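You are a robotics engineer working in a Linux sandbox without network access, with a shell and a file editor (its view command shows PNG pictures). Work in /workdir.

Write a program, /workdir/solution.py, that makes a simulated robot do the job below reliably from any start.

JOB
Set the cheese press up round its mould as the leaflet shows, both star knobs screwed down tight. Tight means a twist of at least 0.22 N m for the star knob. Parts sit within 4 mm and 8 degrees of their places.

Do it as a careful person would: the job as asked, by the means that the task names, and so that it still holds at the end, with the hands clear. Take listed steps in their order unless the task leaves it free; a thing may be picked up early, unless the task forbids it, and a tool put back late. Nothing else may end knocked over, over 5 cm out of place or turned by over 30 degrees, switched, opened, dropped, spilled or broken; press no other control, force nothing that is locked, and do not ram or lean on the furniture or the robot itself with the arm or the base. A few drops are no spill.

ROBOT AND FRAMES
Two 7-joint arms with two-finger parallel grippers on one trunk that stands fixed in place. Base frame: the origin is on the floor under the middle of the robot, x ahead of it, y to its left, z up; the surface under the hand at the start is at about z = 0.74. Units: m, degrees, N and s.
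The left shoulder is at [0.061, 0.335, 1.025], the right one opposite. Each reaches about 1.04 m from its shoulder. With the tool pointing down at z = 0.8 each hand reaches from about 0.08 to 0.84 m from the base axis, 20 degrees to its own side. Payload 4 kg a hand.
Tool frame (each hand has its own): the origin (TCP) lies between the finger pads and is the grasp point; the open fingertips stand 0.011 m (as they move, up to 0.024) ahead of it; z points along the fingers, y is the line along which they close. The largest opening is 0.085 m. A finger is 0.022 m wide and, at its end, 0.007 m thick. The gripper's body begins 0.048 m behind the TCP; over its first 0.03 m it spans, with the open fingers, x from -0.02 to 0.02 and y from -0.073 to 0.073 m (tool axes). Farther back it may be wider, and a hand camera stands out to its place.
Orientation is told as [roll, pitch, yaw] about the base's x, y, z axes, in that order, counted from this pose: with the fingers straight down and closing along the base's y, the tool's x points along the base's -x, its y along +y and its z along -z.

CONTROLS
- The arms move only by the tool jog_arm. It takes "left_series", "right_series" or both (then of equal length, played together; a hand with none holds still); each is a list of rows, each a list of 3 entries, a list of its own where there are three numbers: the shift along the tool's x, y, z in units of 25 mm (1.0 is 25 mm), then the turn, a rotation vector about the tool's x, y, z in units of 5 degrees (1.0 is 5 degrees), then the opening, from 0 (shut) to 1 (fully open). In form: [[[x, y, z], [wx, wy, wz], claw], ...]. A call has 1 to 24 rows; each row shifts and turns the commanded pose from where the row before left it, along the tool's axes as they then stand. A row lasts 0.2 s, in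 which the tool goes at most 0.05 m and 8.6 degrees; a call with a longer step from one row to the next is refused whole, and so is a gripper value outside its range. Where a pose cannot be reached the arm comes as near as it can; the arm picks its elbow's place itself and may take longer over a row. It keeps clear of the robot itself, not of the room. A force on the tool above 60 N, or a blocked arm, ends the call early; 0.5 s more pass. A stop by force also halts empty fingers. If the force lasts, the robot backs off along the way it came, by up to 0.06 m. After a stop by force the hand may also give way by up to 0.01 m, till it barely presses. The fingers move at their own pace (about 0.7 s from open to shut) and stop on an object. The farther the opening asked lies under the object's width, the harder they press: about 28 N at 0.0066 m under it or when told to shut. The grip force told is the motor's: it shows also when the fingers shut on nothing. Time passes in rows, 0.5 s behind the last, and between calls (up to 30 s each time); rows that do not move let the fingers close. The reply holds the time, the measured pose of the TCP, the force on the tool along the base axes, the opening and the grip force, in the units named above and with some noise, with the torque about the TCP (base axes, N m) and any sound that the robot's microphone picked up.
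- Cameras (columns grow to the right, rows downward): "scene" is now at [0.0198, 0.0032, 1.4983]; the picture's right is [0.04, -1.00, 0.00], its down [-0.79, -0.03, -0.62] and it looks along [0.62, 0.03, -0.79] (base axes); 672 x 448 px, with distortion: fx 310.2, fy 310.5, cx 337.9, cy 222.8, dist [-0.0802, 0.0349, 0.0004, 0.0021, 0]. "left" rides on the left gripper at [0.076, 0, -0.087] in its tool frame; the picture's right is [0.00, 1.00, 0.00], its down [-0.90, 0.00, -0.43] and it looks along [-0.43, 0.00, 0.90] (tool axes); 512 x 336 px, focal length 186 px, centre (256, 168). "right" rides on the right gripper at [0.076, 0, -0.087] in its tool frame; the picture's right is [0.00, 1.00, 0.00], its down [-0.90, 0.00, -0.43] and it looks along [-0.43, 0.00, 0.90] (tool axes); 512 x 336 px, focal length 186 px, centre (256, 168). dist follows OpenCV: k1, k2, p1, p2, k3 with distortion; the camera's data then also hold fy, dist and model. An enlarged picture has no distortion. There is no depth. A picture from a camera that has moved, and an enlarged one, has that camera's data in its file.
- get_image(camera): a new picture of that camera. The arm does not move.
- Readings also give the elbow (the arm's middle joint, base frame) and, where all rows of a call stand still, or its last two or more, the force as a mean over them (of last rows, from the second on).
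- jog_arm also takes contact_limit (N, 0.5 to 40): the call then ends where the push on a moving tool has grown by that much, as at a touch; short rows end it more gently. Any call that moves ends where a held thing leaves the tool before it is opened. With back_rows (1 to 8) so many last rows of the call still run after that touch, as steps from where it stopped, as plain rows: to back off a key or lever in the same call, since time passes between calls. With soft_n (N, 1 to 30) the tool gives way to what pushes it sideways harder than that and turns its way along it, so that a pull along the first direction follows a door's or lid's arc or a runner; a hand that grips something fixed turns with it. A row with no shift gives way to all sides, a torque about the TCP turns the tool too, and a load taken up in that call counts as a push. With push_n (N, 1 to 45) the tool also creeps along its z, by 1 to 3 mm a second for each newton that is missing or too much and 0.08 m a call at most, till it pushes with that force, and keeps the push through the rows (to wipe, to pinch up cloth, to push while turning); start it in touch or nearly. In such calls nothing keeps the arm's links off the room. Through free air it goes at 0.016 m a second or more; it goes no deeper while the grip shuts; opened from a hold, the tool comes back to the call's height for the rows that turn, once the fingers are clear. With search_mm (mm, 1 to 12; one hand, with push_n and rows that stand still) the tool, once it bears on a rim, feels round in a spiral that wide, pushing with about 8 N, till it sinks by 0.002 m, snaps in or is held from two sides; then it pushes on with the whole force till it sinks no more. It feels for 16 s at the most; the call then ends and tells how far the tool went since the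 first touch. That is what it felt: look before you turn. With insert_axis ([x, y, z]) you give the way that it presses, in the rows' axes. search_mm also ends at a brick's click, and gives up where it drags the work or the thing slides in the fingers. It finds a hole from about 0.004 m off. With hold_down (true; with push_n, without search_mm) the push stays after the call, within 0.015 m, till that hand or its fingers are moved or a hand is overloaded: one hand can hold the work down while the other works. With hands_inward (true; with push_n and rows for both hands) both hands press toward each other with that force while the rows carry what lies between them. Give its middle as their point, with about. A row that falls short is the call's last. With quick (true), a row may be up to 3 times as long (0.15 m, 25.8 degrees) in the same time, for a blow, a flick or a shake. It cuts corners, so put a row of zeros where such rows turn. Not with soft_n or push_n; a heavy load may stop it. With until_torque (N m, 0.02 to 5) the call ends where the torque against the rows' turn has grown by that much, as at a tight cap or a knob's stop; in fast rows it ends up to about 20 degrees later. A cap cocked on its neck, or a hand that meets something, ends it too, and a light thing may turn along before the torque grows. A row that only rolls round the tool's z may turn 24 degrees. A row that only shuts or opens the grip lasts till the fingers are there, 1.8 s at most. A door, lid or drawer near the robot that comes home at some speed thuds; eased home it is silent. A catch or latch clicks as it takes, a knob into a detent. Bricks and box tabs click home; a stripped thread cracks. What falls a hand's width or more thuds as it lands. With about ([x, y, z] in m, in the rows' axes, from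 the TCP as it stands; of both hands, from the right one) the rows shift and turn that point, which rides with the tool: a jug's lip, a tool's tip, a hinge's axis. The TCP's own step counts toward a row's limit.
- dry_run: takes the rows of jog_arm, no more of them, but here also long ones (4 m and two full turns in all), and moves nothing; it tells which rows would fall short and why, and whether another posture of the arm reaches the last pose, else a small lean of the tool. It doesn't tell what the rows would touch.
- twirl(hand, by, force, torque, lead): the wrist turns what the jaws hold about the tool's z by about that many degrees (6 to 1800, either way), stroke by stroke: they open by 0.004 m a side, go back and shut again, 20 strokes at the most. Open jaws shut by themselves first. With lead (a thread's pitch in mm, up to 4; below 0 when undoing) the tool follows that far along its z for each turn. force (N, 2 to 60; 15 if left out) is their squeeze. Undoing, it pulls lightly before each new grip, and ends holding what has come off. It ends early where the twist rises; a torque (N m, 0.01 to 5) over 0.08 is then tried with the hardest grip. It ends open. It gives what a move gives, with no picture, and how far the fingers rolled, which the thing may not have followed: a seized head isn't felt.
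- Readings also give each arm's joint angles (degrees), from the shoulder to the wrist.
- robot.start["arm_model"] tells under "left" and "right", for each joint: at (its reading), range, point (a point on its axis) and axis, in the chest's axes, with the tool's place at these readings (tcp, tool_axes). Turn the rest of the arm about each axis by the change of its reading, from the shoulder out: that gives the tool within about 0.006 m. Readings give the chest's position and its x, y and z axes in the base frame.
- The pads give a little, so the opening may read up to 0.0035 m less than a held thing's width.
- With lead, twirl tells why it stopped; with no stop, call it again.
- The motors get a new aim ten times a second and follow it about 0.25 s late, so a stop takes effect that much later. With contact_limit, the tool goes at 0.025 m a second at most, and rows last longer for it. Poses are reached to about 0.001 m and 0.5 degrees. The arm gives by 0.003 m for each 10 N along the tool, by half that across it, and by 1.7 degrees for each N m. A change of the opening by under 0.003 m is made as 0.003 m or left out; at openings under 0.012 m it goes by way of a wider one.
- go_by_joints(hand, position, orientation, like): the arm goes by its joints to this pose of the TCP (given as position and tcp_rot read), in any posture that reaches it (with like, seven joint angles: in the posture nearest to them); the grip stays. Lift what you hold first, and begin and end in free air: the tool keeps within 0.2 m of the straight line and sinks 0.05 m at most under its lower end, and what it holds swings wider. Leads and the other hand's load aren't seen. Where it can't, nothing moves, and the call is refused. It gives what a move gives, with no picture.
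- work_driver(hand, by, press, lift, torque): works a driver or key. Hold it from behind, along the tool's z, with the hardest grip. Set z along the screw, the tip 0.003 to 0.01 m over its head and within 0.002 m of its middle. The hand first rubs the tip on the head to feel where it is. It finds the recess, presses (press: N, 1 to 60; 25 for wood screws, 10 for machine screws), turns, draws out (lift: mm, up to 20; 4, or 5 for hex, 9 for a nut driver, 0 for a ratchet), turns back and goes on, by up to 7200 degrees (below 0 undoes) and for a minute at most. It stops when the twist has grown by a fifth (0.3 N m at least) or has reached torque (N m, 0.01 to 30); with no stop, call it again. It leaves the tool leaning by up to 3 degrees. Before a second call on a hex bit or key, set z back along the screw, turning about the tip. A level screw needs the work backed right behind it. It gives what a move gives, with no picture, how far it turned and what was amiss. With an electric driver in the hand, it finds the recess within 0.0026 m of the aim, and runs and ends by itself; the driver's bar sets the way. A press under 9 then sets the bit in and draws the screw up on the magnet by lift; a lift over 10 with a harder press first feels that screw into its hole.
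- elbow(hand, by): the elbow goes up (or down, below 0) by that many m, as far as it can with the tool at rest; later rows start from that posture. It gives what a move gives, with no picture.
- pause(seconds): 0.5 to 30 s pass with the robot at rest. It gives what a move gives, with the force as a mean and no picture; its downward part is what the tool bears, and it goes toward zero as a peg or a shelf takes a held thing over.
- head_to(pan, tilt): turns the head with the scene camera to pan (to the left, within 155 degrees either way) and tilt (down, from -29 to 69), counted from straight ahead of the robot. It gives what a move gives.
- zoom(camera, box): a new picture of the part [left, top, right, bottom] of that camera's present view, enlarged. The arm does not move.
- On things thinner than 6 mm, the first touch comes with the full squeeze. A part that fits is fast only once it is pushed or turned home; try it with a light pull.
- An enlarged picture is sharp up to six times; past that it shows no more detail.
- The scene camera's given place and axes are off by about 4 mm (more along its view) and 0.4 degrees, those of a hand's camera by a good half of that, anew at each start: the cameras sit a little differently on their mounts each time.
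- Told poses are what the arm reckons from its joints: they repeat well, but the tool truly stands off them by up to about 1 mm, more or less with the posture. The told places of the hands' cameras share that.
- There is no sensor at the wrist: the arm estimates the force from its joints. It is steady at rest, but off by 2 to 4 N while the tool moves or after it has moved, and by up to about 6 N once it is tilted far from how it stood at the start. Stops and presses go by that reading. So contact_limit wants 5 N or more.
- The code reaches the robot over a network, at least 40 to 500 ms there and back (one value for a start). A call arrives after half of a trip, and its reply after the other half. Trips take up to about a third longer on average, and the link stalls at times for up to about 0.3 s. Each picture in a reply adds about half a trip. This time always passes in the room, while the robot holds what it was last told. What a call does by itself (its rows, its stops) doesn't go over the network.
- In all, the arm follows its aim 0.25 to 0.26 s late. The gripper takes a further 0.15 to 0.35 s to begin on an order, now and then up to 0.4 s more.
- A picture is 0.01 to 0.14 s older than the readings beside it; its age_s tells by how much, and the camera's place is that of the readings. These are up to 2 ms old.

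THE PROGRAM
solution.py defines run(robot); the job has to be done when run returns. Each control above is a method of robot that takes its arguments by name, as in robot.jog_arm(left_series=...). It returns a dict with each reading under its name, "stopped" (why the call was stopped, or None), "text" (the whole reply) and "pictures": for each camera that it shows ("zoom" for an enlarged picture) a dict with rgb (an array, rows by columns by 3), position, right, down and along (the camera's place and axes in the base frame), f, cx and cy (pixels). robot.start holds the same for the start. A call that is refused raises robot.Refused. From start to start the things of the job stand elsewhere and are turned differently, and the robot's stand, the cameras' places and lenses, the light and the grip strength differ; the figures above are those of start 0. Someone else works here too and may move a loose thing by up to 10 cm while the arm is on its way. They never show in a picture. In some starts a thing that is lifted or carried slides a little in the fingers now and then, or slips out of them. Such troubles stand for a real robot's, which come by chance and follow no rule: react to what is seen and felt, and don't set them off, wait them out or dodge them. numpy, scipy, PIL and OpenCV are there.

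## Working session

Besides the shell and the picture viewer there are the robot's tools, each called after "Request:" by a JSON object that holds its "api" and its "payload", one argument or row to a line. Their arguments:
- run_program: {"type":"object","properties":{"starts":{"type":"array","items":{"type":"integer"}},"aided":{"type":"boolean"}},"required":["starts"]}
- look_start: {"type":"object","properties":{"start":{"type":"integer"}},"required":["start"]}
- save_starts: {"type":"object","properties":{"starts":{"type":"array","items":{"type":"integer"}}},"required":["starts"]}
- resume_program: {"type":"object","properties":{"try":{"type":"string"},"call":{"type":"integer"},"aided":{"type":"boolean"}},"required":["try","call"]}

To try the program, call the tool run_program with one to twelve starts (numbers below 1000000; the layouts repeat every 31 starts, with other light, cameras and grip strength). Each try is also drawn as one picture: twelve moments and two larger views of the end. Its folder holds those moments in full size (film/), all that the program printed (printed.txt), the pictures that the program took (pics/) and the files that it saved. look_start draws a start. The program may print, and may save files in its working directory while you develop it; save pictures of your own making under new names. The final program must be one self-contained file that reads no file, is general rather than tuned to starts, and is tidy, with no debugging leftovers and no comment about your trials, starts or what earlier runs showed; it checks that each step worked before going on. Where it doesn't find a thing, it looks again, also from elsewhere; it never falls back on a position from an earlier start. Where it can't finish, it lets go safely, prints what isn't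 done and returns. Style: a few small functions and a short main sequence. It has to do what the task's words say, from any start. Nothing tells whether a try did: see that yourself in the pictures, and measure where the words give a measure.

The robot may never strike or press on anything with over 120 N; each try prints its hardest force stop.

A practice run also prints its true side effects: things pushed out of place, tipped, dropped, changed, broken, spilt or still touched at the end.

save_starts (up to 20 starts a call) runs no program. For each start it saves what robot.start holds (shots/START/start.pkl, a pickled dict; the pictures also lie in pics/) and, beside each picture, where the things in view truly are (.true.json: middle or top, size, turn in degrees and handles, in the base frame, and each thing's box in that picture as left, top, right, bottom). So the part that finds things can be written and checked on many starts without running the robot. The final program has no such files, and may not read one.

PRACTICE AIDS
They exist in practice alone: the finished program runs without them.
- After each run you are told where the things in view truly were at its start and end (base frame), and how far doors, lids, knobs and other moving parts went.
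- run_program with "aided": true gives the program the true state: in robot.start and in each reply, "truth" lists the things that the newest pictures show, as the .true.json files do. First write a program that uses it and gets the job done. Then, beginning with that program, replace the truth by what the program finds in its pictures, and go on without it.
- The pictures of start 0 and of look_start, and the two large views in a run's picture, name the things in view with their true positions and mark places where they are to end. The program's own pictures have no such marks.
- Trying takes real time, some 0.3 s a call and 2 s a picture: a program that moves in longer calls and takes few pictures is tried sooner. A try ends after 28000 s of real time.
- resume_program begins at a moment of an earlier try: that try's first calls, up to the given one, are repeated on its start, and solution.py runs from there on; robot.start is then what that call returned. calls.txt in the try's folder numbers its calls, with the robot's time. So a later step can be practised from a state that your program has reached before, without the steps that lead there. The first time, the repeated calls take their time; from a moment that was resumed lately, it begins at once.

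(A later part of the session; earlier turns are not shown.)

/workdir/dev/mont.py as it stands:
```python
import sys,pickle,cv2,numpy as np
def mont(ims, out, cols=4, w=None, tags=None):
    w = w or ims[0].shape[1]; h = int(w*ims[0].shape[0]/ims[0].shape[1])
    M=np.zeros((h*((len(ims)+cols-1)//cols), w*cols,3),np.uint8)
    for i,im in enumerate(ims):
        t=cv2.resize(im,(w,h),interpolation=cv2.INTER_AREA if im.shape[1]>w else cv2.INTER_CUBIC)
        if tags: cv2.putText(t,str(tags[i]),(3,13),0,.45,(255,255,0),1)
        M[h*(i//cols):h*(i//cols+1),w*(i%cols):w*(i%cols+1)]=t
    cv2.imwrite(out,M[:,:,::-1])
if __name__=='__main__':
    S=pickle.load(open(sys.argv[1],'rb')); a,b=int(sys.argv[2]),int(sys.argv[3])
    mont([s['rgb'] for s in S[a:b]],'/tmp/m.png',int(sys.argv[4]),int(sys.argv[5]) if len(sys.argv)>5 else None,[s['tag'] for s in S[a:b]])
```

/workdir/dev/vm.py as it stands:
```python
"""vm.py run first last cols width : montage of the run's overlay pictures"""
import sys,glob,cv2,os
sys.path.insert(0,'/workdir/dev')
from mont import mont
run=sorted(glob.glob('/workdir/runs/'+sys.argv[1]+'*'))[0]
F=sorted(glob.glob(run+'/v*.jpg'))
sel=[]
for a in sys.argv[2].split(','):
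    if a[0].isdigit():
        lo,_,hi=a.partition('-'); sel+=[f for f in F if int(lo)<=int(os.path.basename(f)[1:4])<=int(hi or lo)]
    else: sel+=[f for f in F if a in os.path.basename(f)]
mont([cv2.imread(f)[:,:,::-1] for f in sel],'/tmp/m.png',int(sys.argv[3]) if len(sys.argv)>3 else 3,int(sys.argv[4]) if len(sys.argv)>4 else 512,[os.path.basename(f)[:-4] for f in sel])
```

```bash
cd /workdir; ls runs/026_start36 | head -60; python3 dev/vm.py 026_start36 see_pale 4 480; grep -n "" runs/026_start36/log.txt | head -66 | cut -c1-200
```

```text
calls.txt
film
film.png
log.txt
pics
printed.txt
solution.py
states.txt
v001_survey.jpg
v002_see_base.jpg
v003_see_base.jpg
v004_see_tray.jpg
v005_see_tray.jpg
v006_check_tray.jpg
v007_held_tray.jpg
v008_host_base.jpg
v009_placed_tray.jpg
v010_see_mould.jpg
v011_see_mould.jpg
v012_check_mould.jpg
v013_held_mould.jpg
v014_host_tray.jpg
v015_placed_mould.jpg
v016_see_follower.jpg
v017_see_follower.jpg
v018_check_follower.jpg
v019_held_follower.jpg
v020_host_mould.jpg
v021_placed_follower.jpg
v022_see_pusher_block.jpg
v023_see_pusher_block.jpg
v024_check_pusher_block.jpg
v025_held_pusher_block.jpg
v026_host_follower.jpg
v027_placed_pusher_block.jpg
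v028_see_pale_bar.jpg
v029_see_pale_bar.jpg
v030_survey.jpg
v031_see_pale_bar.jpg
v032_see_pale_bar.jpg
v033_survey.jpg
v034_see_pale_bar.jpg
v035_see_pale_bar.jpg
v036_survey.jpg
v037_sides.jpg
v038_sides.jpg
v039_see_pale_bar.jpg
v040_see_pale_bar.jpg
v041_survey.jpg
v042_see_pale_bar.jpg
v043_see_pale_bar.jpg
v044_survey.jpg
v045_sides.jpg
v046_sides.jpg
v047_see_pale_bar.jpg
v048_see_pale_bar.jpg
v049_survey.jpg
v050_see_pale_bar.jpg
v051_see_pale_bar.jpg
views.pkl
1:[0 r2 c1] calibrated left 0.89 [ 0.2   1.37 -1.36  0.13  0.15 -0.04]
2:[5 r7 c1] calibrated right 0.89 [-1.43  0.49 -0.68  0.01 -0.02 -0.23]
3:[11 r19 c2] board 0.44 [692.01  73.75 740.  ] 89.98 [878.01  77.67 740.  ]
4:[11 r25 c8]   survey mould 1.08 ([ 776.06 -111.4   775.46] 0.65)
5:[11 r26 c8]   survey follower 1.03 ([ 709.87 -236.79  765.27] 0.21)
6:[11 r27 c9]   survey tray 0.91 ([764.66 258.7  761.61] 2.17)
7:[11 r32 c11]   survey dark bar 1.08 ([581.95  74.29 757.8 ] 2.32)
8:[11 r39 c14]   survey pale bar 0.75 ([654.63  72.28 756.54] 2.63)
9:[11 r43 c16]   survey pusher block 1.22 ([771.01 428.07 766.09] 1.59)
10:[11 r45 c16]   survey pin 0.73 ([ 696.62 -118.25  781.8 ] 2.72)
11:[11 r54 c18]   survey knob 0.89 ([ 678.5  -324.39  758.25] 12.02)
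12:[11 r62 c21]   survey knob 0.88 ([579.87 335.06 759.22] 1.89)
13:[11 r65 c22]   survey spring cup 0.97 ([685.89 306.48 753.93] 0.61)
14:[11 r69 c23]   survey spring cup 0.93 ([ 651.35 -129.86  753.52] 0.92)
15:[11 r75 c25]   survey spring 0.86 ([ 788.17 -280.58  761.84] 0.65)
16:[11 r81 c27]   survey spring 0.85 ([662.77 412.3  761.67] 1.49)
17:[54 r115 c31]   tilts [(0, 0.51)]
18:[54 r118 c34] inspect base 0.51 2 [734.98  70.14 750.05] 0.36 [ 0.83 -3.26  0.04]
19:[72 r139 c38]   tilts [(1, 0.53), (8, 0.37)]
20:[72 r141 c40] inspect tray 0.53 2 [769.18 255.2  751.08] 0.70 [ 4.6  -3.58 -0.54]
21:[72 r141 c40] plan tray 2.19 (left 24.92 24.92 42.62 57.52)
22:[86 r153 c42] check tray 0.66 [-0.14 -0.44  0.27 -0.01 -0.01  0.  ]
23:[91 r160 c42] grip tray 4.40 [-1.  -0.6  1. ] [ 0.05  0.36  0.38 -0.11 -0.11 -0.28]
24:[100 r178 c47] held tray 0.36 2 [-1.97 -1.12  0.35  2.98  0.35 -0.55] 4.40
25:[100 r185 c48] host base 0.59 [-0.55 -1.22  0.    0.   -0.    0.2 ] [-1.22  0.55  0.  ]
26:[107 r189 c48] above [-0.36  0.15  0.07 -0.01  0.31 -0.05]
27:[110 r193 c48] lowered [ 0.34 -0.05  0.37 -0.05 -0.27 -0.06] [-0.8 -1.  -1.4] [ 0.1 -0.9  0.1] [ 0.16 -0.05  0.26]
28:[114 r200 c49] placed tray 0.64 [-0.49  0.24  0.74  0.01  0.3  -0.  ] [ 0.12  0.02 21.35] 0.05
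29:[137 r227 c53]   tilts [(1, 0.6), (11, 0.25), (89, 0.15)]
30:[137 r228 c53] inspect mould 0.60 2 [ 779.78 -115.94  750.97] 0.52 [ 3.81 -4.75  0.5 ]
31:[137 r229 c54] plan mould 5.64 (right 33.00 33.00 -25.03 0.06)
32:[145 r235 c55] check mould 0.53 [-0.14  0.18  0.22  0.19  0.01  0.  ]
33:[150 r242 c55] grip mould 70.00 [ 0.6 -0.9 -1.2] [-0.25  0.41 -0.11 -0.13 -0.27  0.03]
34:[158 r257 c56] held mould 0.65 1 [ 0.45 -0.03  0.33  0.95 -2.83  0.75] 70.00
35:[158 r259 c57] host tray 0.58 [ 0.51 -0.38 -0.    0.    0.    0.  ] [-0.26 -0.49 20.  ]
36:[162 r262 c57] above [-1.   -0.28  0.05 -0.   -0.08 -0.11]
37:[164 r266 c57] lowered [-0.7  -0.08  1.75  0.08 -0.18 -0.05] [ 0.4 -2.5 -0.4] [ 0.7 -1.1  1.7] [0.22 0.35 0.15]
38:[168 r272 c57] placed mould 0.66 [ 2.5  -0.42 -1.11 -0.46 -2.75 -0.  ] [-0.7  -2.44 25.45] 2.95
39:[178 r284 c60]   tilts [(0, 0.43), (15, 0.23)]
40:[178 r284 c61] inspect follower 0.43 2 [ 711.69 -241.3   750.34] 0.22 [ 1.82 -4.44  1.07]
41:[178 r285 c61] plan follower 1.81 (right 22.00 22.00 89.98 30.06)
42:[184 r290 c62] check follower 0.68 [ 0.23 -0.13 -1.41  0.07  0.03  0.  ]
43:[190 r298 c62] grip follower 19.60 [0.7 0.1 0.9] [-0.69  1.14  0.21 -0.2   0.09 -0.04]
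44:[199 r314 c64] held follower 0.61 1 [-1.81 -0.01  1.03  0.01  0.47  0.03] 19.60
45:[199 r317 c64] host mould 0.70 [-2.16  0.11 -0.    0.   -0.   -0.  ] [-0.59 -0.27 24.8 ]
46:[202 r320 c64] above [ 0.17  0.63 -0.26  0.27 -0.04  0.01]
47:[207 r327 c64] lowered [-0.13  0.63 -0.66 -0.11 -0.14 -0.03] [ 3.1 -0.1 -0.6] [ 1.6 -1.3  0.9] [0.26 0.19 0.03]
48:[212 r333 c65] placed follower 0.54 [-0.22 -0.1   1.49 -0.35 -0.54  0.  ] [-0.14 -0.03 55.13] 0.82
49:[233 r354 c69]   tilts [(0, 0.55), (12, 0.36), (26, 0.31), (88, 0.17)]
50:[233 r354 c69] inspect pusher block 0.55 2 [771.02 422.59 751.19] 0.08 [ 0.01 -5.45  2.1 ]
51:[233 r355 c70] plan pusher block 1.13 (left 12.00 12.00 -30.03 -14.94)
52:[241 r362 c70] check pusher block 0.65 [-0.08  0.53  0.08  0.09  0.   -0.  ]
53:[246 r370 c70] grip pusher block 39.60 [ 0.6 -0.3  0.8] [-0.57  0.09  0.02  0.18  0.12  0.15]
54:[256 r388 c72] held pusher block 0.74 1 [ 0.5   0.02  0.28 -0.42  0.26 -0.12] 39.20
55:[256 r391 c72] host follower 0.37 [-0.36  2.89  0.   -0.    0.   -0.  ] [ 2.75  0.32 54.3 ]
56:[259 r394 c72] above [-0.26 -0.23  0.13 -0.03  0.05  0.22]
57:[264 r406 c72] lowered [ 0.14 -0.23  0.03 -0.15 -0.02  0.2 ] [-0.7 -0.2  0.4] [-1.6 -0.7  1.8] [ 0.16 -0.2   0.1 ]
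58:[268 r413 c72] placed pusher block 0.68 [-0.65  0.23  0.51  0.17  0.05 -0.  ] [ 2.66  0.82 63.04] 0.03
59:[275 r423 c76]   tilts [(3, 0.22), (13, 0.21), (24, 0.2)]
60:[275 r424 c77] inspect pale bar 0.23 2 [652.11  68.25 758.77] 4.76 [-3.06 -3.84  9.21]
61:[275 r424 c77] TROUBLE the pale bar is not where it was seen
62:[288 r443 c79]   survey dark bar 1.07 ([581.96  74.28 757.78] 2.35)
63:[288 r446 c82]   survey pale bar 0.75 ([654.41  72.27 756.7 ] 2.80)
64:[288 r446 c82]   survey pin 0.72 ([ 686.55 -116.41  781.32] 2.57)
65:[288 r448 c84]   survey knob 0.87 ([ 678.53 -324.41  758.22] 11.92)
66:[288 r450 c86]   survey knob 0.87 ([579.87 335.02 759.24] 1.92)
```

View /tmp/m.png

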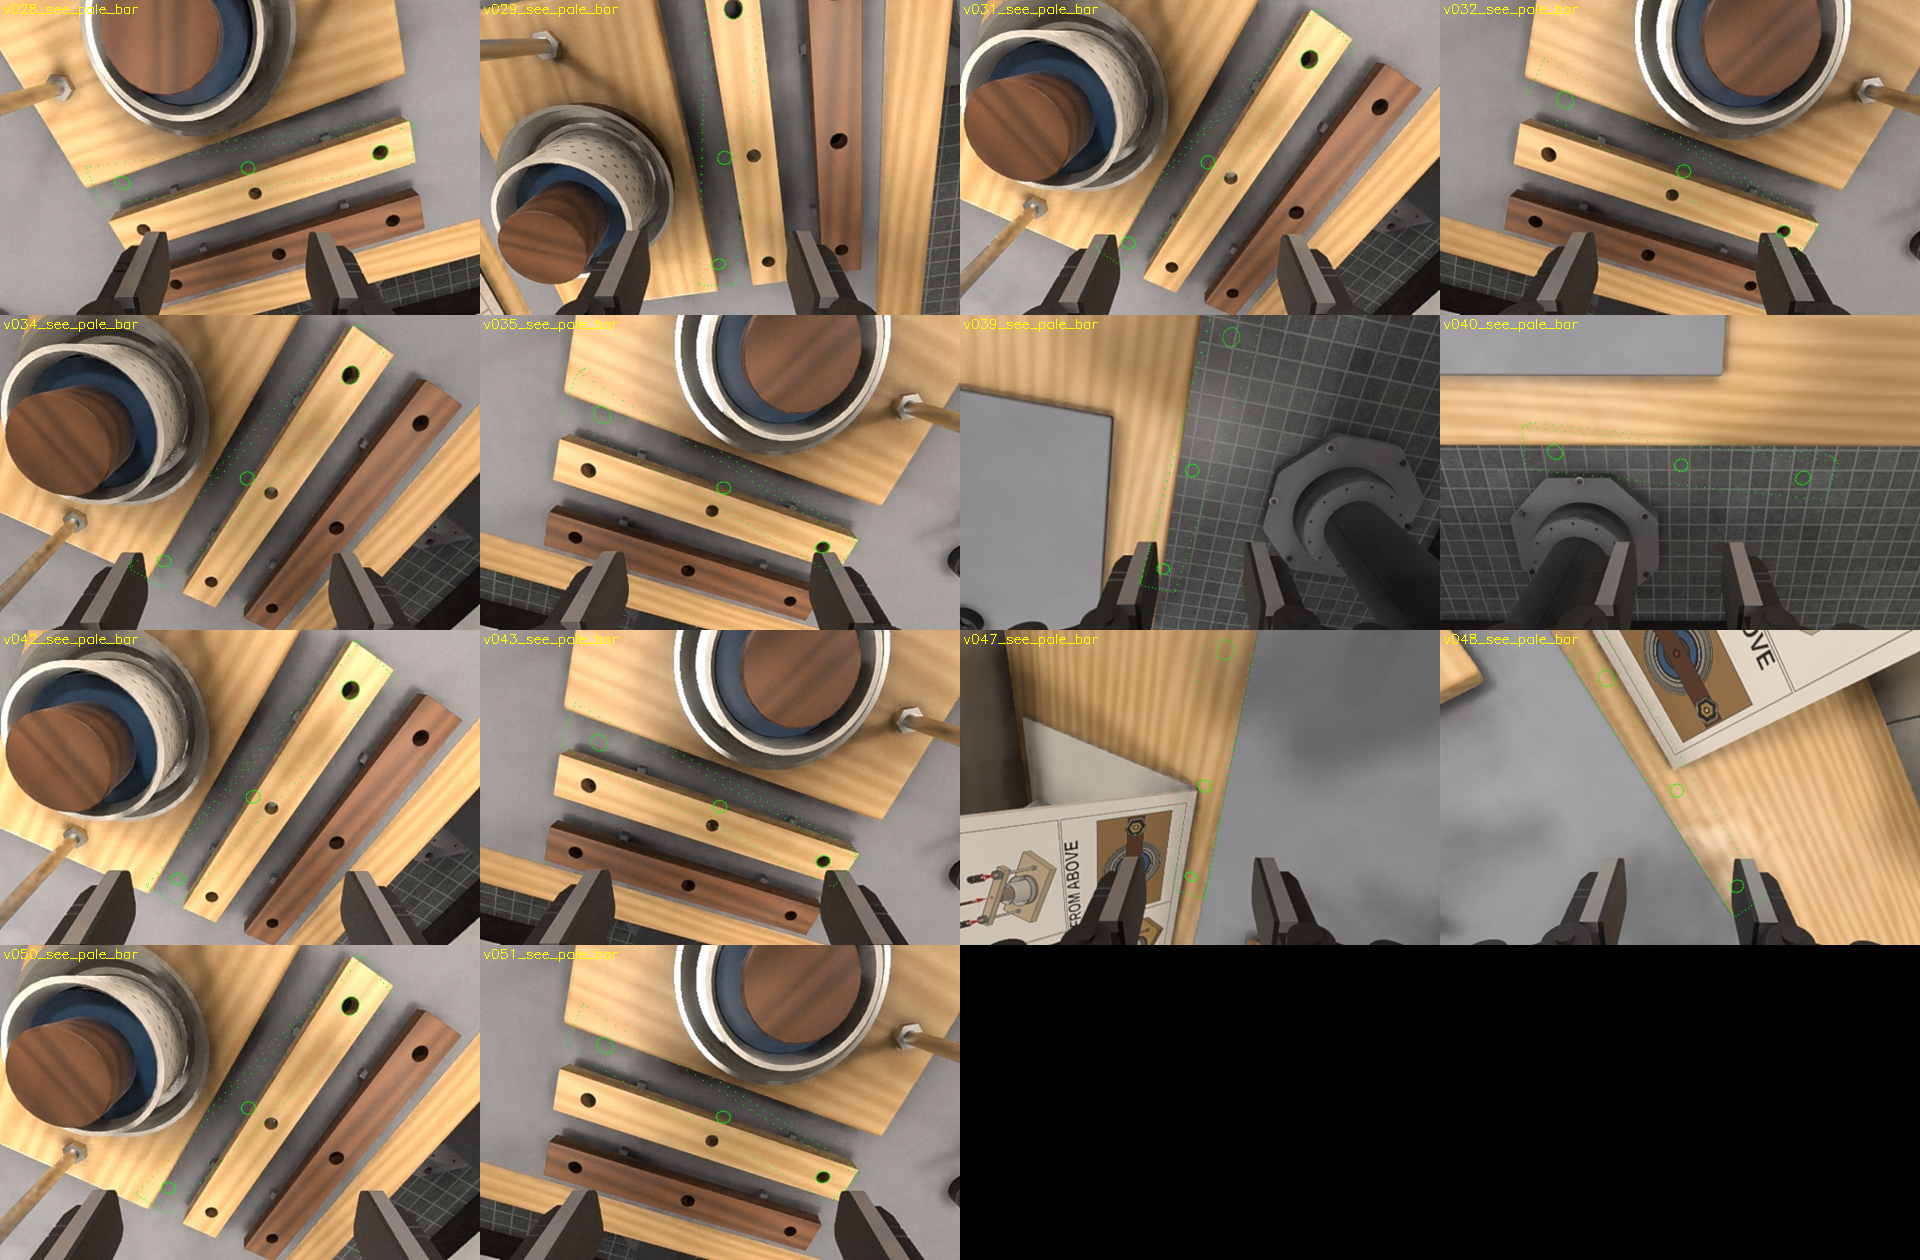

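```bash
cd /workdir; grep -H -B4 "slipped" runs/*/log.txt | cut -c1-230; ls -la --time-style=full-iso runs/026*/log.txt; cat runs/026_start31/printed.txt | head -30
```

```text
runs/026_start31/log.txt-[290 r418 c83] check pusher block 0.61 [-0.42 -0.19  0.89  0.04 -0.08 -0.  ]
runs/026_start31/log.txt-[296 r423 c83] grip pusher block 39.50 [-0.3 -0.7  1.1] [-0.25 -0.55 -0.58 -0.   -0.1   0.02]
runs/026_start31/log.txt-[302 r432 c84]   SOUND ['heard: thud']
runs/026_start31/log.txt-[302 r432 c84]   STOP left jog_arm stopped in row 12 (left hand): the held thing left the tool; the commanded pose is now the meas [746.1 240.8 988.7] [-1.  -0.3  0.1]
runs/026_start31/log.txt:[302 r432 c84] TROUBLE the pusher block slipped out
--
runs/026_start33/log.txt-[458 r680 c118] check spring 0.59 [-0.11 -1.18  0.02 -0.14  0.18 -0.01]
runs/026_start33/log.txt-[462 r688 c118] grip spring 21.60 [-0.3  1.4 -1.5] [-0.27 -0.21 -0.26  0.1  -0.01 -0.28]
runs/026_start33/log.txt-[465 r693 c118]   SOUND ['heard: thud']
runs/026_start33/log.txt-[465 r693 c118]   STOP left jog_arm stopped in row 7 (left hand): the held thing left the tool; the commanded pose is now the measu [593.2 123.2 914.8] [-1.  -0.4 -1.1]
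runs/026_start33/log.txt:[465 r693 c118] TROUBLE the spring slipped out
--
runs/026_start42/log.txt-[149 r240 c55] check mould 0.70 [ 0.1  -0.21  0.35 -0.09  0.08 -0.  ]
runs/026_start42/log.txt-[154 r246 c55] grip mould 68.80 [0.8 0.5 1.1] [ 0.06 -0.01 -0.71  0.16 -0.11  0.19]
runs/026_start42/log.txt-[161 r260 c57]   SOUND ['heard: thud']
runs/026_start42/log.txt-[161 r260 c57]   STOP right jog_arm stopped in row 20 (right hand): the held thing left the tool; the commanded pose is now the mea [780.  -49.4 968.4] [1.3 0.2 0.9]
runs/026_start42/log.txt:[161 r260 c57] TROUBLE the mould slipped out
-rw-r--r-- 1 agent agent 10549 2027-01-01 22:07:21.745999366 +0000 runs/026_start31/log.txt
-rw-r--r-- 1 agent agent 25235 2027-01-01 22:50:02.645017092 +0000 runs/026_start32/log.txt
-rw-r--r-- 1 agent agent 20119 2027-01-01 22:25:48.912380362 +0000 runs/026_start33/log.txt
-rw-r--r-- 1 agent agent 26151 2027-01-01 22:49:20.743308112 +0000 runs/026_start34/log.txt
-rw-r--r-- 1 agent agent  9792 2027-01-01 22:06:49.677117688 +0000 runs/026_start36/log.txt
-rw-r--r-- 1 agent agent 25112 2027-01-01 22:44:28.188942451 +0000 runs/026_start42/log.txt
Trying again: the tray does not sit right.
Trying again: the pusher block slipped out.
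Trying again: no way was found to carry the pusher block.
Trying again: no way was found to carry the pusher block.
Trying again: the pusher block is not where it was seen.
Trying again: no way was found to carry the pusher block.
Trying again: the pusher block is not where it was seen.
Trying again: no way was found to carry the pusher block.
Not done: the pusher block could not be put in its place
real 889.7379190921783 cpu 207.607247983
```

```bash
cd /workdir; grep -v survey runs/026_start31/log.txt | sed -n 3,75p | cut -c1-190
```

```text
[13 r22 c3] board 0.32 [608.18  -7.85 740.  ] 89.97 [794.18 -15.96 740.  ]
[50 r102 c29]     OFF [-2.14  1.96 -2.35 -0.36  0.3   0.3 ]
[59 r116 c32]   tilts [(0, 0.52)]
[59 r120 c35] inspect base 0.53 2 [635.24 -10.43 749.19] 0.09 [-8.83  0.04 -0.81]
[82 r143 c39]   tilts [(1, 0.61), (6, 0.33)]
[82 r144 c40] inspect tray 0.61 2 [466.52 376.7  750.88] 0.53 [-6.03 -2.18 -0.21]
[82 r145 c41] plan tray 3.25 (left 24.92 24.92 -47.37 57.66)
[92 r152 c42] check tray 0.66 [-0.09  0.64  0.52 -0.07 -0.08  0.  ]
[97 r159 c42] grip tray 3.90 [1.3 0.3 2.6] [-0.35 -0.12 -0.02  0.05  0.38  0.24]
[109 r184 c47] held tray 0.48 2 [-1.19 -1.01 -0.68  2.62  1.76 -0.4 ] 3.60
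[109 r191 c48] host base 0.57 [-0.19 -0.93  0.   -0.    0.    0.04] [-0.93  0.19  0.  ]
[116 r195 c49] above [-0.8  -0.48 -0.95 -0.17 -0.01 -0.14]
[119 r201 c49] lowered [ 0.1   0.32  1.95 -0.15 -0.14  0.08] [-0.4  0.8 -1. ] [-0.9  4.   2.5] [-0.25  0.    0.27]
[124 r209 c49] placed tray 0.66 [-0.79 -0.18  0.39 -0.03  0.09 -0.  ] [ 0.13  0.56 22.53] 0.18
[133 r222 c53]   tilts [(1, 0.58), (6, 0.4)]
[133 r223 c55] inspect tray 0.59 2 [634.65 -11.79 772.53] 0.73 [-0.72 -0.78  0.38]
[133 r223 c55] TROUBLE the tray does not sit right
[146 r238 c58]   tilts [(1, 0.6), (6, 0.35)]
[146 r239 c60] inspect tray 0.60 2 [634.58 -11.63 772.42] 0.76 [-0.6  -0.29  2.42]
[172 r263 c64]   tilts [(0, 0.63), (12, 0.23), (89, 0.14)]
[172 r264 c65] inspect mould 0.63 2 [ 679.87 -195.45  749.49] 0.13 [-15.81   3.83  -1.78]
[172 r265 c65] plan mould 0.00 (right 0.00 0.00 -50.03 135.05)
[179 r271 c65] check mould 0.69 [-0.17  0.41 -0.77 -0.16 -0.03 -0.  ]
[185 r280 c65] grip mould 69.70 [ 1.1 -1.5  1.3] [-0.07 -0.55 -0.07  0.14 -0.01  0.03]
[197 r304 c68] held mould 0.57 1 [ 0.02  0.03  0.63 -0.44  0.45  0.  ] 69.70
[197 r307 c69] host tray 0.63 [ 0.1   0.42  0.01  0.    0.   -0.  ] [ 0.14  0.37 20.01]
[202 r311 c69] above [ 0.33  0.34 -0.51  0.2   0.01 -0.25]
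[204 r314 c69] lowered [ 0.13  0.04 -0.21  0.2   0.01 -0.25] [ 0.  -1.4 -0.1] [-0.4 -1.3  1.9] [ 0.26 -0.08 -0.14]
[209 r322 c69] placed mould 0.59 [-0.22 -0.24 -0.13 -0.12  0.23  0.  ] [ 0.09  0.47 24.46] 0.25
[222 r335 c73]   tilts [(0, 0.4), (11, 0.21)]
[222 r336 c74] inspect follower 0.39 2 [ 697.58 -375.62  749.73] 0.36 [-10.92   2.63  -9.82]
[222 r337 c74] plan follower 0.25 (right 0.00 0.00 -109.99 -44.95)
[231 r345 c75] check follower 0.57 [ 0.61  1.24 -1.98 -0.1   0.03 -0.  ]
[237 r352 c75] grip follower 19.90 [-0.8 -0.2  0.1] [-0.18 -0.38 -0.04 -0.03 -0.09 -0.11]
[247 r368 c77] held follower 0.50 1 [-1.95 -0.    3.35 -0.01  2.04  0.  ] 19.90
[247 r372 c77] host mould 0.54 [-0.09  0.43 -0.    0.    0.    0.  ] [ 0.52  0.56 24.8 ]
[251 r375 c77] above [-0.29  0.23 -0.61 -0.17 -0.16  0.05]
[256 r382 c77] lowered [-0.79  0.63 -1.41 -0.17 -0.16  0.05] [-1.2 -0.7  1.6] [0.1 0.3 0.4] [-0.05  0.03  0.07]
[261 r388 c78] placed follower 0.60 [-0.07 -0.13 -0.23 -0.42 -0.19 -0.  ] [ 0.89  1.3  52.66] 0.69
[283 r410 c82]   tilts [(1, 0.48), (12, 0.31), (25, 0.24), (93, 0.15)]
[283 r411 c82] inspect pusher block 0.48 2 [777.28 306.55 741.97] 1.06 [-11.5   -3.76   0.66]
[283 r411 c83] plan pusher block 1.11 (left 12.00 12.00 -0.02 -104.95)
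[290 r418 c83] check pusher block 0.61 [-0.42 -0.19  0.89  0.04 -0.08 -0.  ]
[296 r423 c83] grip pusher block 39.50 [-0.3 -0.7  1.1] [-0.25 -0.55 -0.58 -0.   -0.1   0.02]
[302 r432 c84]   SOUND ['heard: thud']
[302 r432 c84]   STOP left jog_arm stopped in row 12 (left hand): the held thing left the tool; the commanded pose is now the meas [746.1 240.8 988.7] [-1.  -0.3  0.1]
[302 r432 c84] TROUBLE the pusher block slipped out
[340 r487 c102]   tilts [(2, 0.19), (14, 0.21), (28, 0.2), (90, 0.59)]
[340 r487 c102] inspect pusher block 0.59 2 [708.85 241.82 771.46] 89.98 [-10.52  -2.79  -0.39]
[340 r487 c102] plan pusher block inf None
[340 r487 c102] TROUBLE no way was found to carry the pusher block
[381 r540 c120]   tilts [(2, 0.21), (14, 0.19), (33, 0.22), (90, 0.47)]
[381 r540 c121] inspect pusher block 0.56 2 [708.73 242.26 771.57] 89.61 [-9.53 -2.42 -1.51]
[381 r540 c121] plan pusher block inf None
[381 r540 c121] TROUBLE no way was found to carry the pusher block
[432 r606 c139]   sides pusher block 0.75 [ 432.64 -184.76  764.19]
[444 r624 c143]   tilts [(2, 0.15), (14, 0.17), (27, 0.14), (88, 0.13)]
[444 r624 c143] inspect pusher block 0.19 2 [ 424.27 -175.12  750.47] 14.53 [-7.98  5.39  2.73]
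[444 r624 c143] TROUBLE the pusher block is not where it was seen
[487 r706 c164]   tilts [(2, 0.21), (13, 0.21), (28, 0.22), (90, 0.47)]
[487 r706 c164] inspect pusher block 0.52 2 [708.73 241.71 770.97] 89.55 [-9.38 -2.87 -2.24]
[487 r706 c164] plan pusher block inf None
[487 r706 c164] TROUBLE no way was found to carry the pusher block
[539 r811 c184]   sides pusher block 0.72 [ 436.97 -185.12  764.34]
[552 r823 c187]   tilts [(1, 0.12), (13, 0.13), (28, 0.18), (90, 0.17)]
[552 r824 c188] inspect pusher block 0.22 2 [ 419.78 -170.48  746.34] 26.69 [-13.15   8.16  -2.82]
[552 r824 c188] TROUBLE the pusher block is not where it was seen
[594 r880 c207]   tilts [(2, 0.2), (14, 0.23), (28, 0.18), (90, 0.54)]
[594 r881 c207] inspect pusher block 0.54 2 [708.74 241.93 771.75] 90.24 [-10.68  -2.74  -0.11]
[594 r881 c207] plan pusher block inf None
[594 r881 c207] TROUBLE no way was found to carry the pusher block
[594 r881 c207] FAILED the pusher block could not be put in its place
```

```bash
cd /workdir; tail -qn1 runs/026*/printed.txt; grep -v survey runs/026_start33/log.txt | sed -n '/inspect spring 0/,$p' | cut -c1-190 | head -90
```

```text
real 889.7379190921783 cpu 207.607247983
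TypeError: unsupported operand type(s) for +: 'NoneType' and 'list'
real 2036.902866601944 cpu 287.820686863
real 3410.645767688751 cpu 472.604049665
real 884.0883786678314 cpu 199.247434861
real 3141.865711927414 cpu 466.991650235
[441 r662 c114] inspect spring 0.52 2 [579.27 172.81 752.  ] 2.03 [1.21 0.28 4.31]
[441 r666 c117] plan spring 1.19 (left 0.00 0.00 82.58 73.10)
[458 r680 c118] check spring 0.59 [-0.11 -1.18  0.02 -0.14  0.18 -0.01]
[462 r688 c118] grip spring 21.60 [-0.3  1.4 -1.5] [-0.27 -0.21 -0.26  0.1  -0.01 -0.28]
[465 r693 c118]   SOUND ['heard: thud']
[465 r693 c118]   STOP left jog_arm stopped in row 7 (left hand): the held thing left the tool; the commanded pose is now the measu [593.2 123.2 914.8] [-1.  -0.4 -1.1]
[465 r693 c118] TROUBLE the spring slipped out
[498 r792 c134]   tilts [(1, 0.49), (25, 0.4), (89, 0.26)]
[498 r793 c135] inspect spring 0.52 2 [591.55 169.17 751.79] 0.63 [0.35 0.17 4.22]
[498 r797 c139] plan spring 1.19 (left 0.00 0.00 77.16 73.10)
[515 r812 c140] check spring 0.61 [-0.09 -0.21  0.46  0.14  0.3  -0.01]
[519 r819 c140] grip spring 21.20 [ 0.3  1.  -0.8] [-0.95 -0.17 -0.46 -0.2   0.04  0.14]
[524 r832 c141] held spring 0.51 2 [-5.   -0.08  6.29 -0.02 13.8   0.03] 21.20
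[524 r840 c143] host base 0.58 [-0.62  0.41 -0.   -0.   -0.    0.12] [ 0.39  0.63 -0.  ]
[530 r846 c144] above [-0.09 -0.1  -0.48  0.18 -0.08 -0.1 ]
[534 r857 c144]   STOP left jog_arm stopped in row 18 (left hand): the force on the tool changed by as much as was asked; the comma [622.6  57.3 925.6] [-1.5  1.9 -0.6]
[534 r857 c144] lowered [-1.49 -4.5  23.42 -0.23 -0.06 -0.38] [-0.2  0.8 -0.1] [-1.5  1.9 -0.6] [-0.12 -0.09  0.13]
[537 r865 c144] held spring 0.51 1 [ 2.48 -0.02 -3.84  0.09  0.49  0.12] 21.20
[537 r871 c147] host base 0.58 [-0.81  0.36 -0.    0.   -0.   -0.52] [ 0.33  0.82 -0.  ]
[542 r876 c147] above [ 0.09  0.04 -0.62 -0.03 -0.06  0.12]
[547 r886 c147]   STOP left jog_arm stopped in row 21 (left hand): the force on the tool changed by as much as was asked; the comma [621.8  56.5 908.7] [-1.8 -1.8 -4.5]
[547 r886 c147] lowered [-1.31 -2.56  9.68 -0.03 -0.06  0.12] [-1.4  1.9  0.8] [-1.8 -1.8 -4.5] [-0.14  0.07 -0.03]
[562 r957 c147]   STOP left jog_arm stopped in row 2 (left hand): it sank and bears again, or is held from two sides; the commanded [621.7  59.9 891. ] [-1.  -2.9  1.5]
[562 r957 c147] felt [-1.41  0.84 -8.02  0.07 -0.4  -0.21] [-1.  -2.9  1.5] [ 0.39 -0.15 -0.17]
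[566 r963 c147] placed spring 0.44 [ 1.12  3.71  2.12 -0.6  -0.85 -0.15] [ 86.91   0.24 108.56] 1.36
[576 r977 c153]   tilts [(2, 0.43), (26, 0.39), (87, 0.18)]
[576 r978 c154] inspect spring 0.47 2 [620.84  56.5  857.32] 2.23 [0.72 3.62 0.86]
[576 r978 c154] TROUBLE the spring does not sit right
[610 r1021 c168]   tilts [(2, 0.4), (23, 0.38), (93, 0.17)]
[610 r1022 c169] inspect spring 0.49 2 [ 518.55 -336.46  749.95] 1.87 [ 3.4  -2.49  2.39]
[610 r1026 c172] plan spring 6.81 (right 12.00 12.00 142.80 -92.30)
[625 r1037 c173] check spring 0.42 [ 1.61 -0.06 -0.25 -0.09  0.14 -0.  ]
[629 r1044 c173] grip spring 21.60 [-1.4  1.5 -0.8] [-0.9   0.2  -0.52 -0.19  0.4   0.11]
[640 r1061 c174] held spring 0.51 1 [-3.06  0.01  0.33 -0.08 -2.51  0.02] 21.60
[640 r1064 c175] host base 0.46 [-3.77  2.95 -0.    0.   -0.   -1.9 ] [2.8  3.89 0.  ]
[643 r1068 c175] above [-0.88 -0.17  0.33  0.22  0.07  0.1 ]
[648 r1077 c175]   STOP right jog_arm stopped in row 18 (right hand): the force on the tool changed by as much as was asked; the comm [619.7  42.8 924.4] [-2.9  1.2  0.1]
[648 r1077 c175] lowered [ 0.32 -0.47 24.93  0.22  0.07  0.1 ] [ 0.  2. -1.] [-2.9  1.2  0.1] [-0.08 -0.46  0.02]
[651 r1084 c176] held spring 0.54 1 [-0.47 -0.01  0.51 -0.06  0.27  0.12] 21.60
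[651 r1088 c177] host base 0.46 [-0.21 -0.14  0.    0.   -0.   -0.09] [-0.16  0.2   0.  ]
[654 r1092 c177] above [-0.81 -0.09 -0.68 -0.17 -0.23 -0.07]
[659 r1104 c177]   STOP right jog_arm stopped in row 19 (right hand): the force on the tool changed by as much as was asked; the comm [618.9  41.9 924.5] [-0.8  0.6 -1.7]
[659 r1104 c177] lowered [-0.31 -0.59 24.62 -0.07 -0.24 -0.07] [-2.2  0.1 -0.5] [-0.8  0.6 -1.7] [-0.13 -0.13  0.18]
[670 r1163 c177]     OFF [ 3.5   9.2  -1.2   0.11  0.19 -0.17]
[670 r1163 c177] felt [ 3.19  8.61 23.42  0.04 -0.04 -0.24] [-3.1  1.6  3. ] [-0.21 -0.41  0.  ]
[672 r1167 c177]     OFF [ 1.3 -1.8 -2.9  0.   0.   0. ]
[673 r1170 c178] held spring 0.55 1 [-0.03  0.01  0.03  0.06  0.03  0.01] 21.60
[673 r1173 c179] host base 0.37 [ 0.83  4.75  0.   -0.   -0.   -0.17] [ 4.8  -0.47 -0.  ]
[677 r1177 c179] above [-0.91  0.22 -0.7  -0.08  0.01  0.28]
[681 r1186 c179]   STOP right jog_arm stopped in row 19 (right hand): the force on the tool changed by as much as was asked; the comm [620.   47.4 923.6] [-1.4 -0.1  0.1]
[681 r1186 c179] lowered [-0.31  0.22 23.7  -0.08  0.01  0.28] [-0.8  0.8  0.1] [-1.4 -0.1  0.1] [-0.01 -0.2   0.14]
[698 r1276 c179]     OFF [ 1.4   4.7  -0.5   0.2  -0.01 -0.3 ]
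[698 r1276 c179] felt [ 1.09  4.92 23.2   0.12 -0.   -0.02] [-2.1 -1.9  4.4] [-0.11 -0.19  0.  ]
[700 r1283 c179]     OFF [-1.    1.7  -3.1  -0.2   0.01  0.1 ]
[700 r1283 c179] TROUBLE the spring does not go in
[745 r1346 c192]   tilts [(0, 0.26)]
[745 r1349 c195] inspect base 0.26 2 [610.56 -23.47 748.26] 0.47 [-4.54 -0.93 -1.74]
[763 r1369 c202]   tilts [(0, 0.27)]
[763 r1372 c205] inspect base 0.28 2 [609.3  -23.61 751.9 ] 0.50 [-0.49  1.11  1.9 ]
[763 r1372 c205] TROUBLE the base is not where it was seen
[802 r1415 c219]   tilts [(2, 0.08), (25, 0.09), (92, 0.17)]
[802 r1416 c220] inspect spring 0.20 2 [756.65  86.5  768.7 ] 92.75 [15.34 12.64  6.8 ]
[802 r1416 c220] TROUBLE the spring is not where it was seen
[840 r1457 c232]   sides spring 0.74 [ 520.71 -336.78  763.46]
[850 r1467 c236]   tilts [(2, 0.48), (25, 0.34), (88, 0.27)]
[850 r1468 c237] inspect spring 0.46 2 [ 520.11 -337.51  749.72] 1.88 [-0.6  -1.18  0.09]
[850 r1470 c239] plan spring 3.88 (right 12.00 12.00 -51.97 -93.50)
[859 r1477 c239] check spring 0.41 [ 0.1  -0.62  0.32  0.12  0.08 -0.  ]
[864 r1483 c239] grip spring 22.00 [0.5 1.  0.1] [ 0.55 -0.24  0.58 -0.22 -0.05  0.09]
[872 r1495 c241] held spring 0.40 2 [-0.57  0.02  2.17  0.47  3.74 -0.14] 22.00
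[872 r1498 c242] host base 0.40 [ 4.24  1.95  0.   -0.   -0.    0.37] [ 2.2  -4.11  0.  ]
[876 r1501 c242] above [ 0.83  0.11  0.42 -0.13  0.1  -0.35]
[880 r1508 c242]   STOP right jog_arm stopped in row 19 (right hand): the force on the tool changed by as much as was asked; the comm [618.4  54.1 925.3] [-1.   0.2  0.5]
[880 r1508 c242] lowered [ 0.63 -0.39 24.12 -0.05 -0.1  -0.41] [0.4 0.  0.1] [-1.   0.2  0.5] [-0.17 -0.12  0.07]
[884 r1514 c243] held spring 0.40 2 [ 0.86  0.01 -1.57  0.22 -0.64 -0.11] 22.00
[884 r1517 c244] host base 0.42 [ 0.4  -0.29  0.   -0.    0.    0.12] [-0.26 -0.42  0.  ]
[888 r1520 c245] above [-1.06 -0.04 -0.44  0.    0.04  0.39]
[892 r1526 c245]   STOP right jog_arm stopped in row 18 (right hand): the force on the tool changed by as much as was asked; the comm [618.7  55.6 925.2] [-1.5  0.   1.5]
[892 r1526 c245] lowered [ 0.54 -0.04 25.26  0.    0.04  0.39] [-1.1  2.6 -1.1] [-1.5  0.   1.5] [-0.11 -0.2   0.12]
[909 r1602 c245] felt [ 1.44 -2.14 23.66  0.2   0.03 -0.11] [-2.2  2.5  4.8] [-0.18 -0.09 -0.06]
[911 r1608 c245]     OFF [ 1.05 -3.95 -5.63 -0.04 -0.09 -0.44]
[912 r1611 c246] held spring 0.41 2 [-4.03 -0.08  1.85  0.33 -7.71 -0.14] 22.00
[912 r1614 c247] host base 0.39 [-0.33  0.29  0.    0.   -0.    0.4 ] [0.27 0.35 0.  ]
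[916 r1617 c247] above [ 0.12  0.41 -0.11  0.11  0.   -0.11]
[919 r1622 c247]   STOP right jog_arm stopped in row 11 (right hand): the force on the tool changed by as much as was asked; the comm [617.5  54.2 954.8] [-2.5 -0.3  0.2]
[919 r1622 c247] lowered [ 0.32  0.21 53.09  0.11  0.   -0.11] [-0.6  1.   0. ] [-2.5 -0.3  0.2] [ 0.1  -0.45  0.07]
[925 r1642 c247]   STOP right jog_arm stopped in row 2 (right hand): it sank and bears again, or is held from two sides; the commande [618.2  58.2 924.5] [-2.8  1.1  1.5]
[925 r1642 c247] felt [ 1.02  4.21 22.79  1.09 -0.36 -0.06] [-2.8  1.1  1.5] [-0.14 -0.47  0.12]
[927 r1645 c247] TROUBLE the spring does not go in
[967 r1693 c260]   tilts [(0, 0.23)]
```

View /workdir/runs/026_start33/film.png

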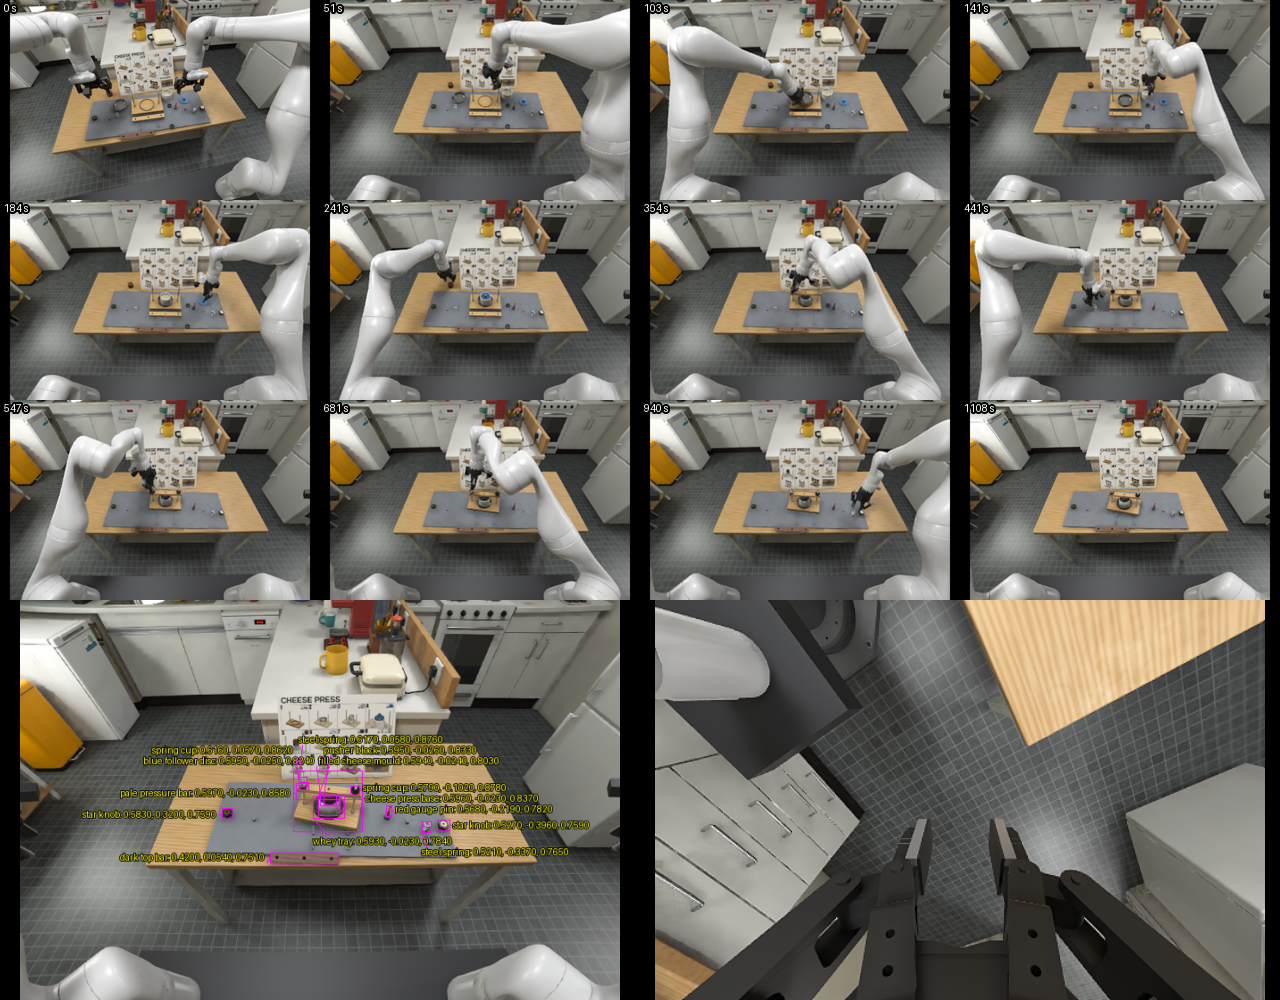

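```bash
cd /workdir; ls runs/026_start33 | grep -n "spring.jpg\|host" | tr '\n' ' '; python3 dev/vm.py 026_start33 held_spring.,placed_spring. 4 480
```

```text
16:v008_host_base.jpg 22:v014_host_tray.jpg 28:v020_host_mould.jpg 34:v026_host_follower.jpg 41:v033_host_base.jpg 42:v034_host_base.jpg 48:v040_host_base.jpg 49:v041_host_base.jpg 55:v047_host_base.jpg 56:v048_host_base.jpg 58:v050_see_spring.jpg 59:v051_see_spring.jpg 60:v052_check_spring.jpg 62:v054_see_spring.jpg 63:v055_see_spring.jpg 64:v056_check_spring.jpg 65:v057_held_spring.jpg 66:v058_host_base.jpg 67:v059_host_base.jpg 68:v060_held_spring.jpg 69:v061_host_base.jpg 70:v062_host_base.jpg 71:v063_placed_spring.jpg 72:v064_see_spring.jpg 73:v065_see_spring.jpg 75:v067_see_spring.jpg 76:v068_see_spring.jpg 77:v069_check_spring.jpg 78:v070_held_spring.jpg 79:v071_host_base.jpg 80:v072_host_base.jpg 81:v073_held_spring.jpg 82:v074_host_base.jpg 83:v075_host_base.jpg 84:v076_held_spring.jpg 85:v077_host_base.jpg 86:v078_host_base.jpg 93:v085_see_spring.jpg 94:v086_see_spring.jpg 98:v090_see_spring.jpg 99:v091_see_spring.jpg 100:v092_check_spring.jpg 101:v093_held_spring.jpg 102:v094_host_base.jpg 103:v095_host_base.jpg 104:v096_held_spring.jpg 105:v097_host_base.jpg 106:v098_host_base.jpg 107:v099_held_spring.jpg 108:v100_host_base.jpg 109:v101_host_base.jpg 115:v107_see_spring.jpg 116:v108_see_spring.jpg 117:v109_check_spring.jpg 118:v110_held_spring.jpg 119:v111_host_base.jpg 120:v112_host_base.jpg 121:v113_held_spring.jpg 122:v114_host_base.jpg 123:v115_host_base.jpg 124:v116_held_spring.jpg 125:v117_host_base.jpg 126:v118_host_base.jpg 
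```

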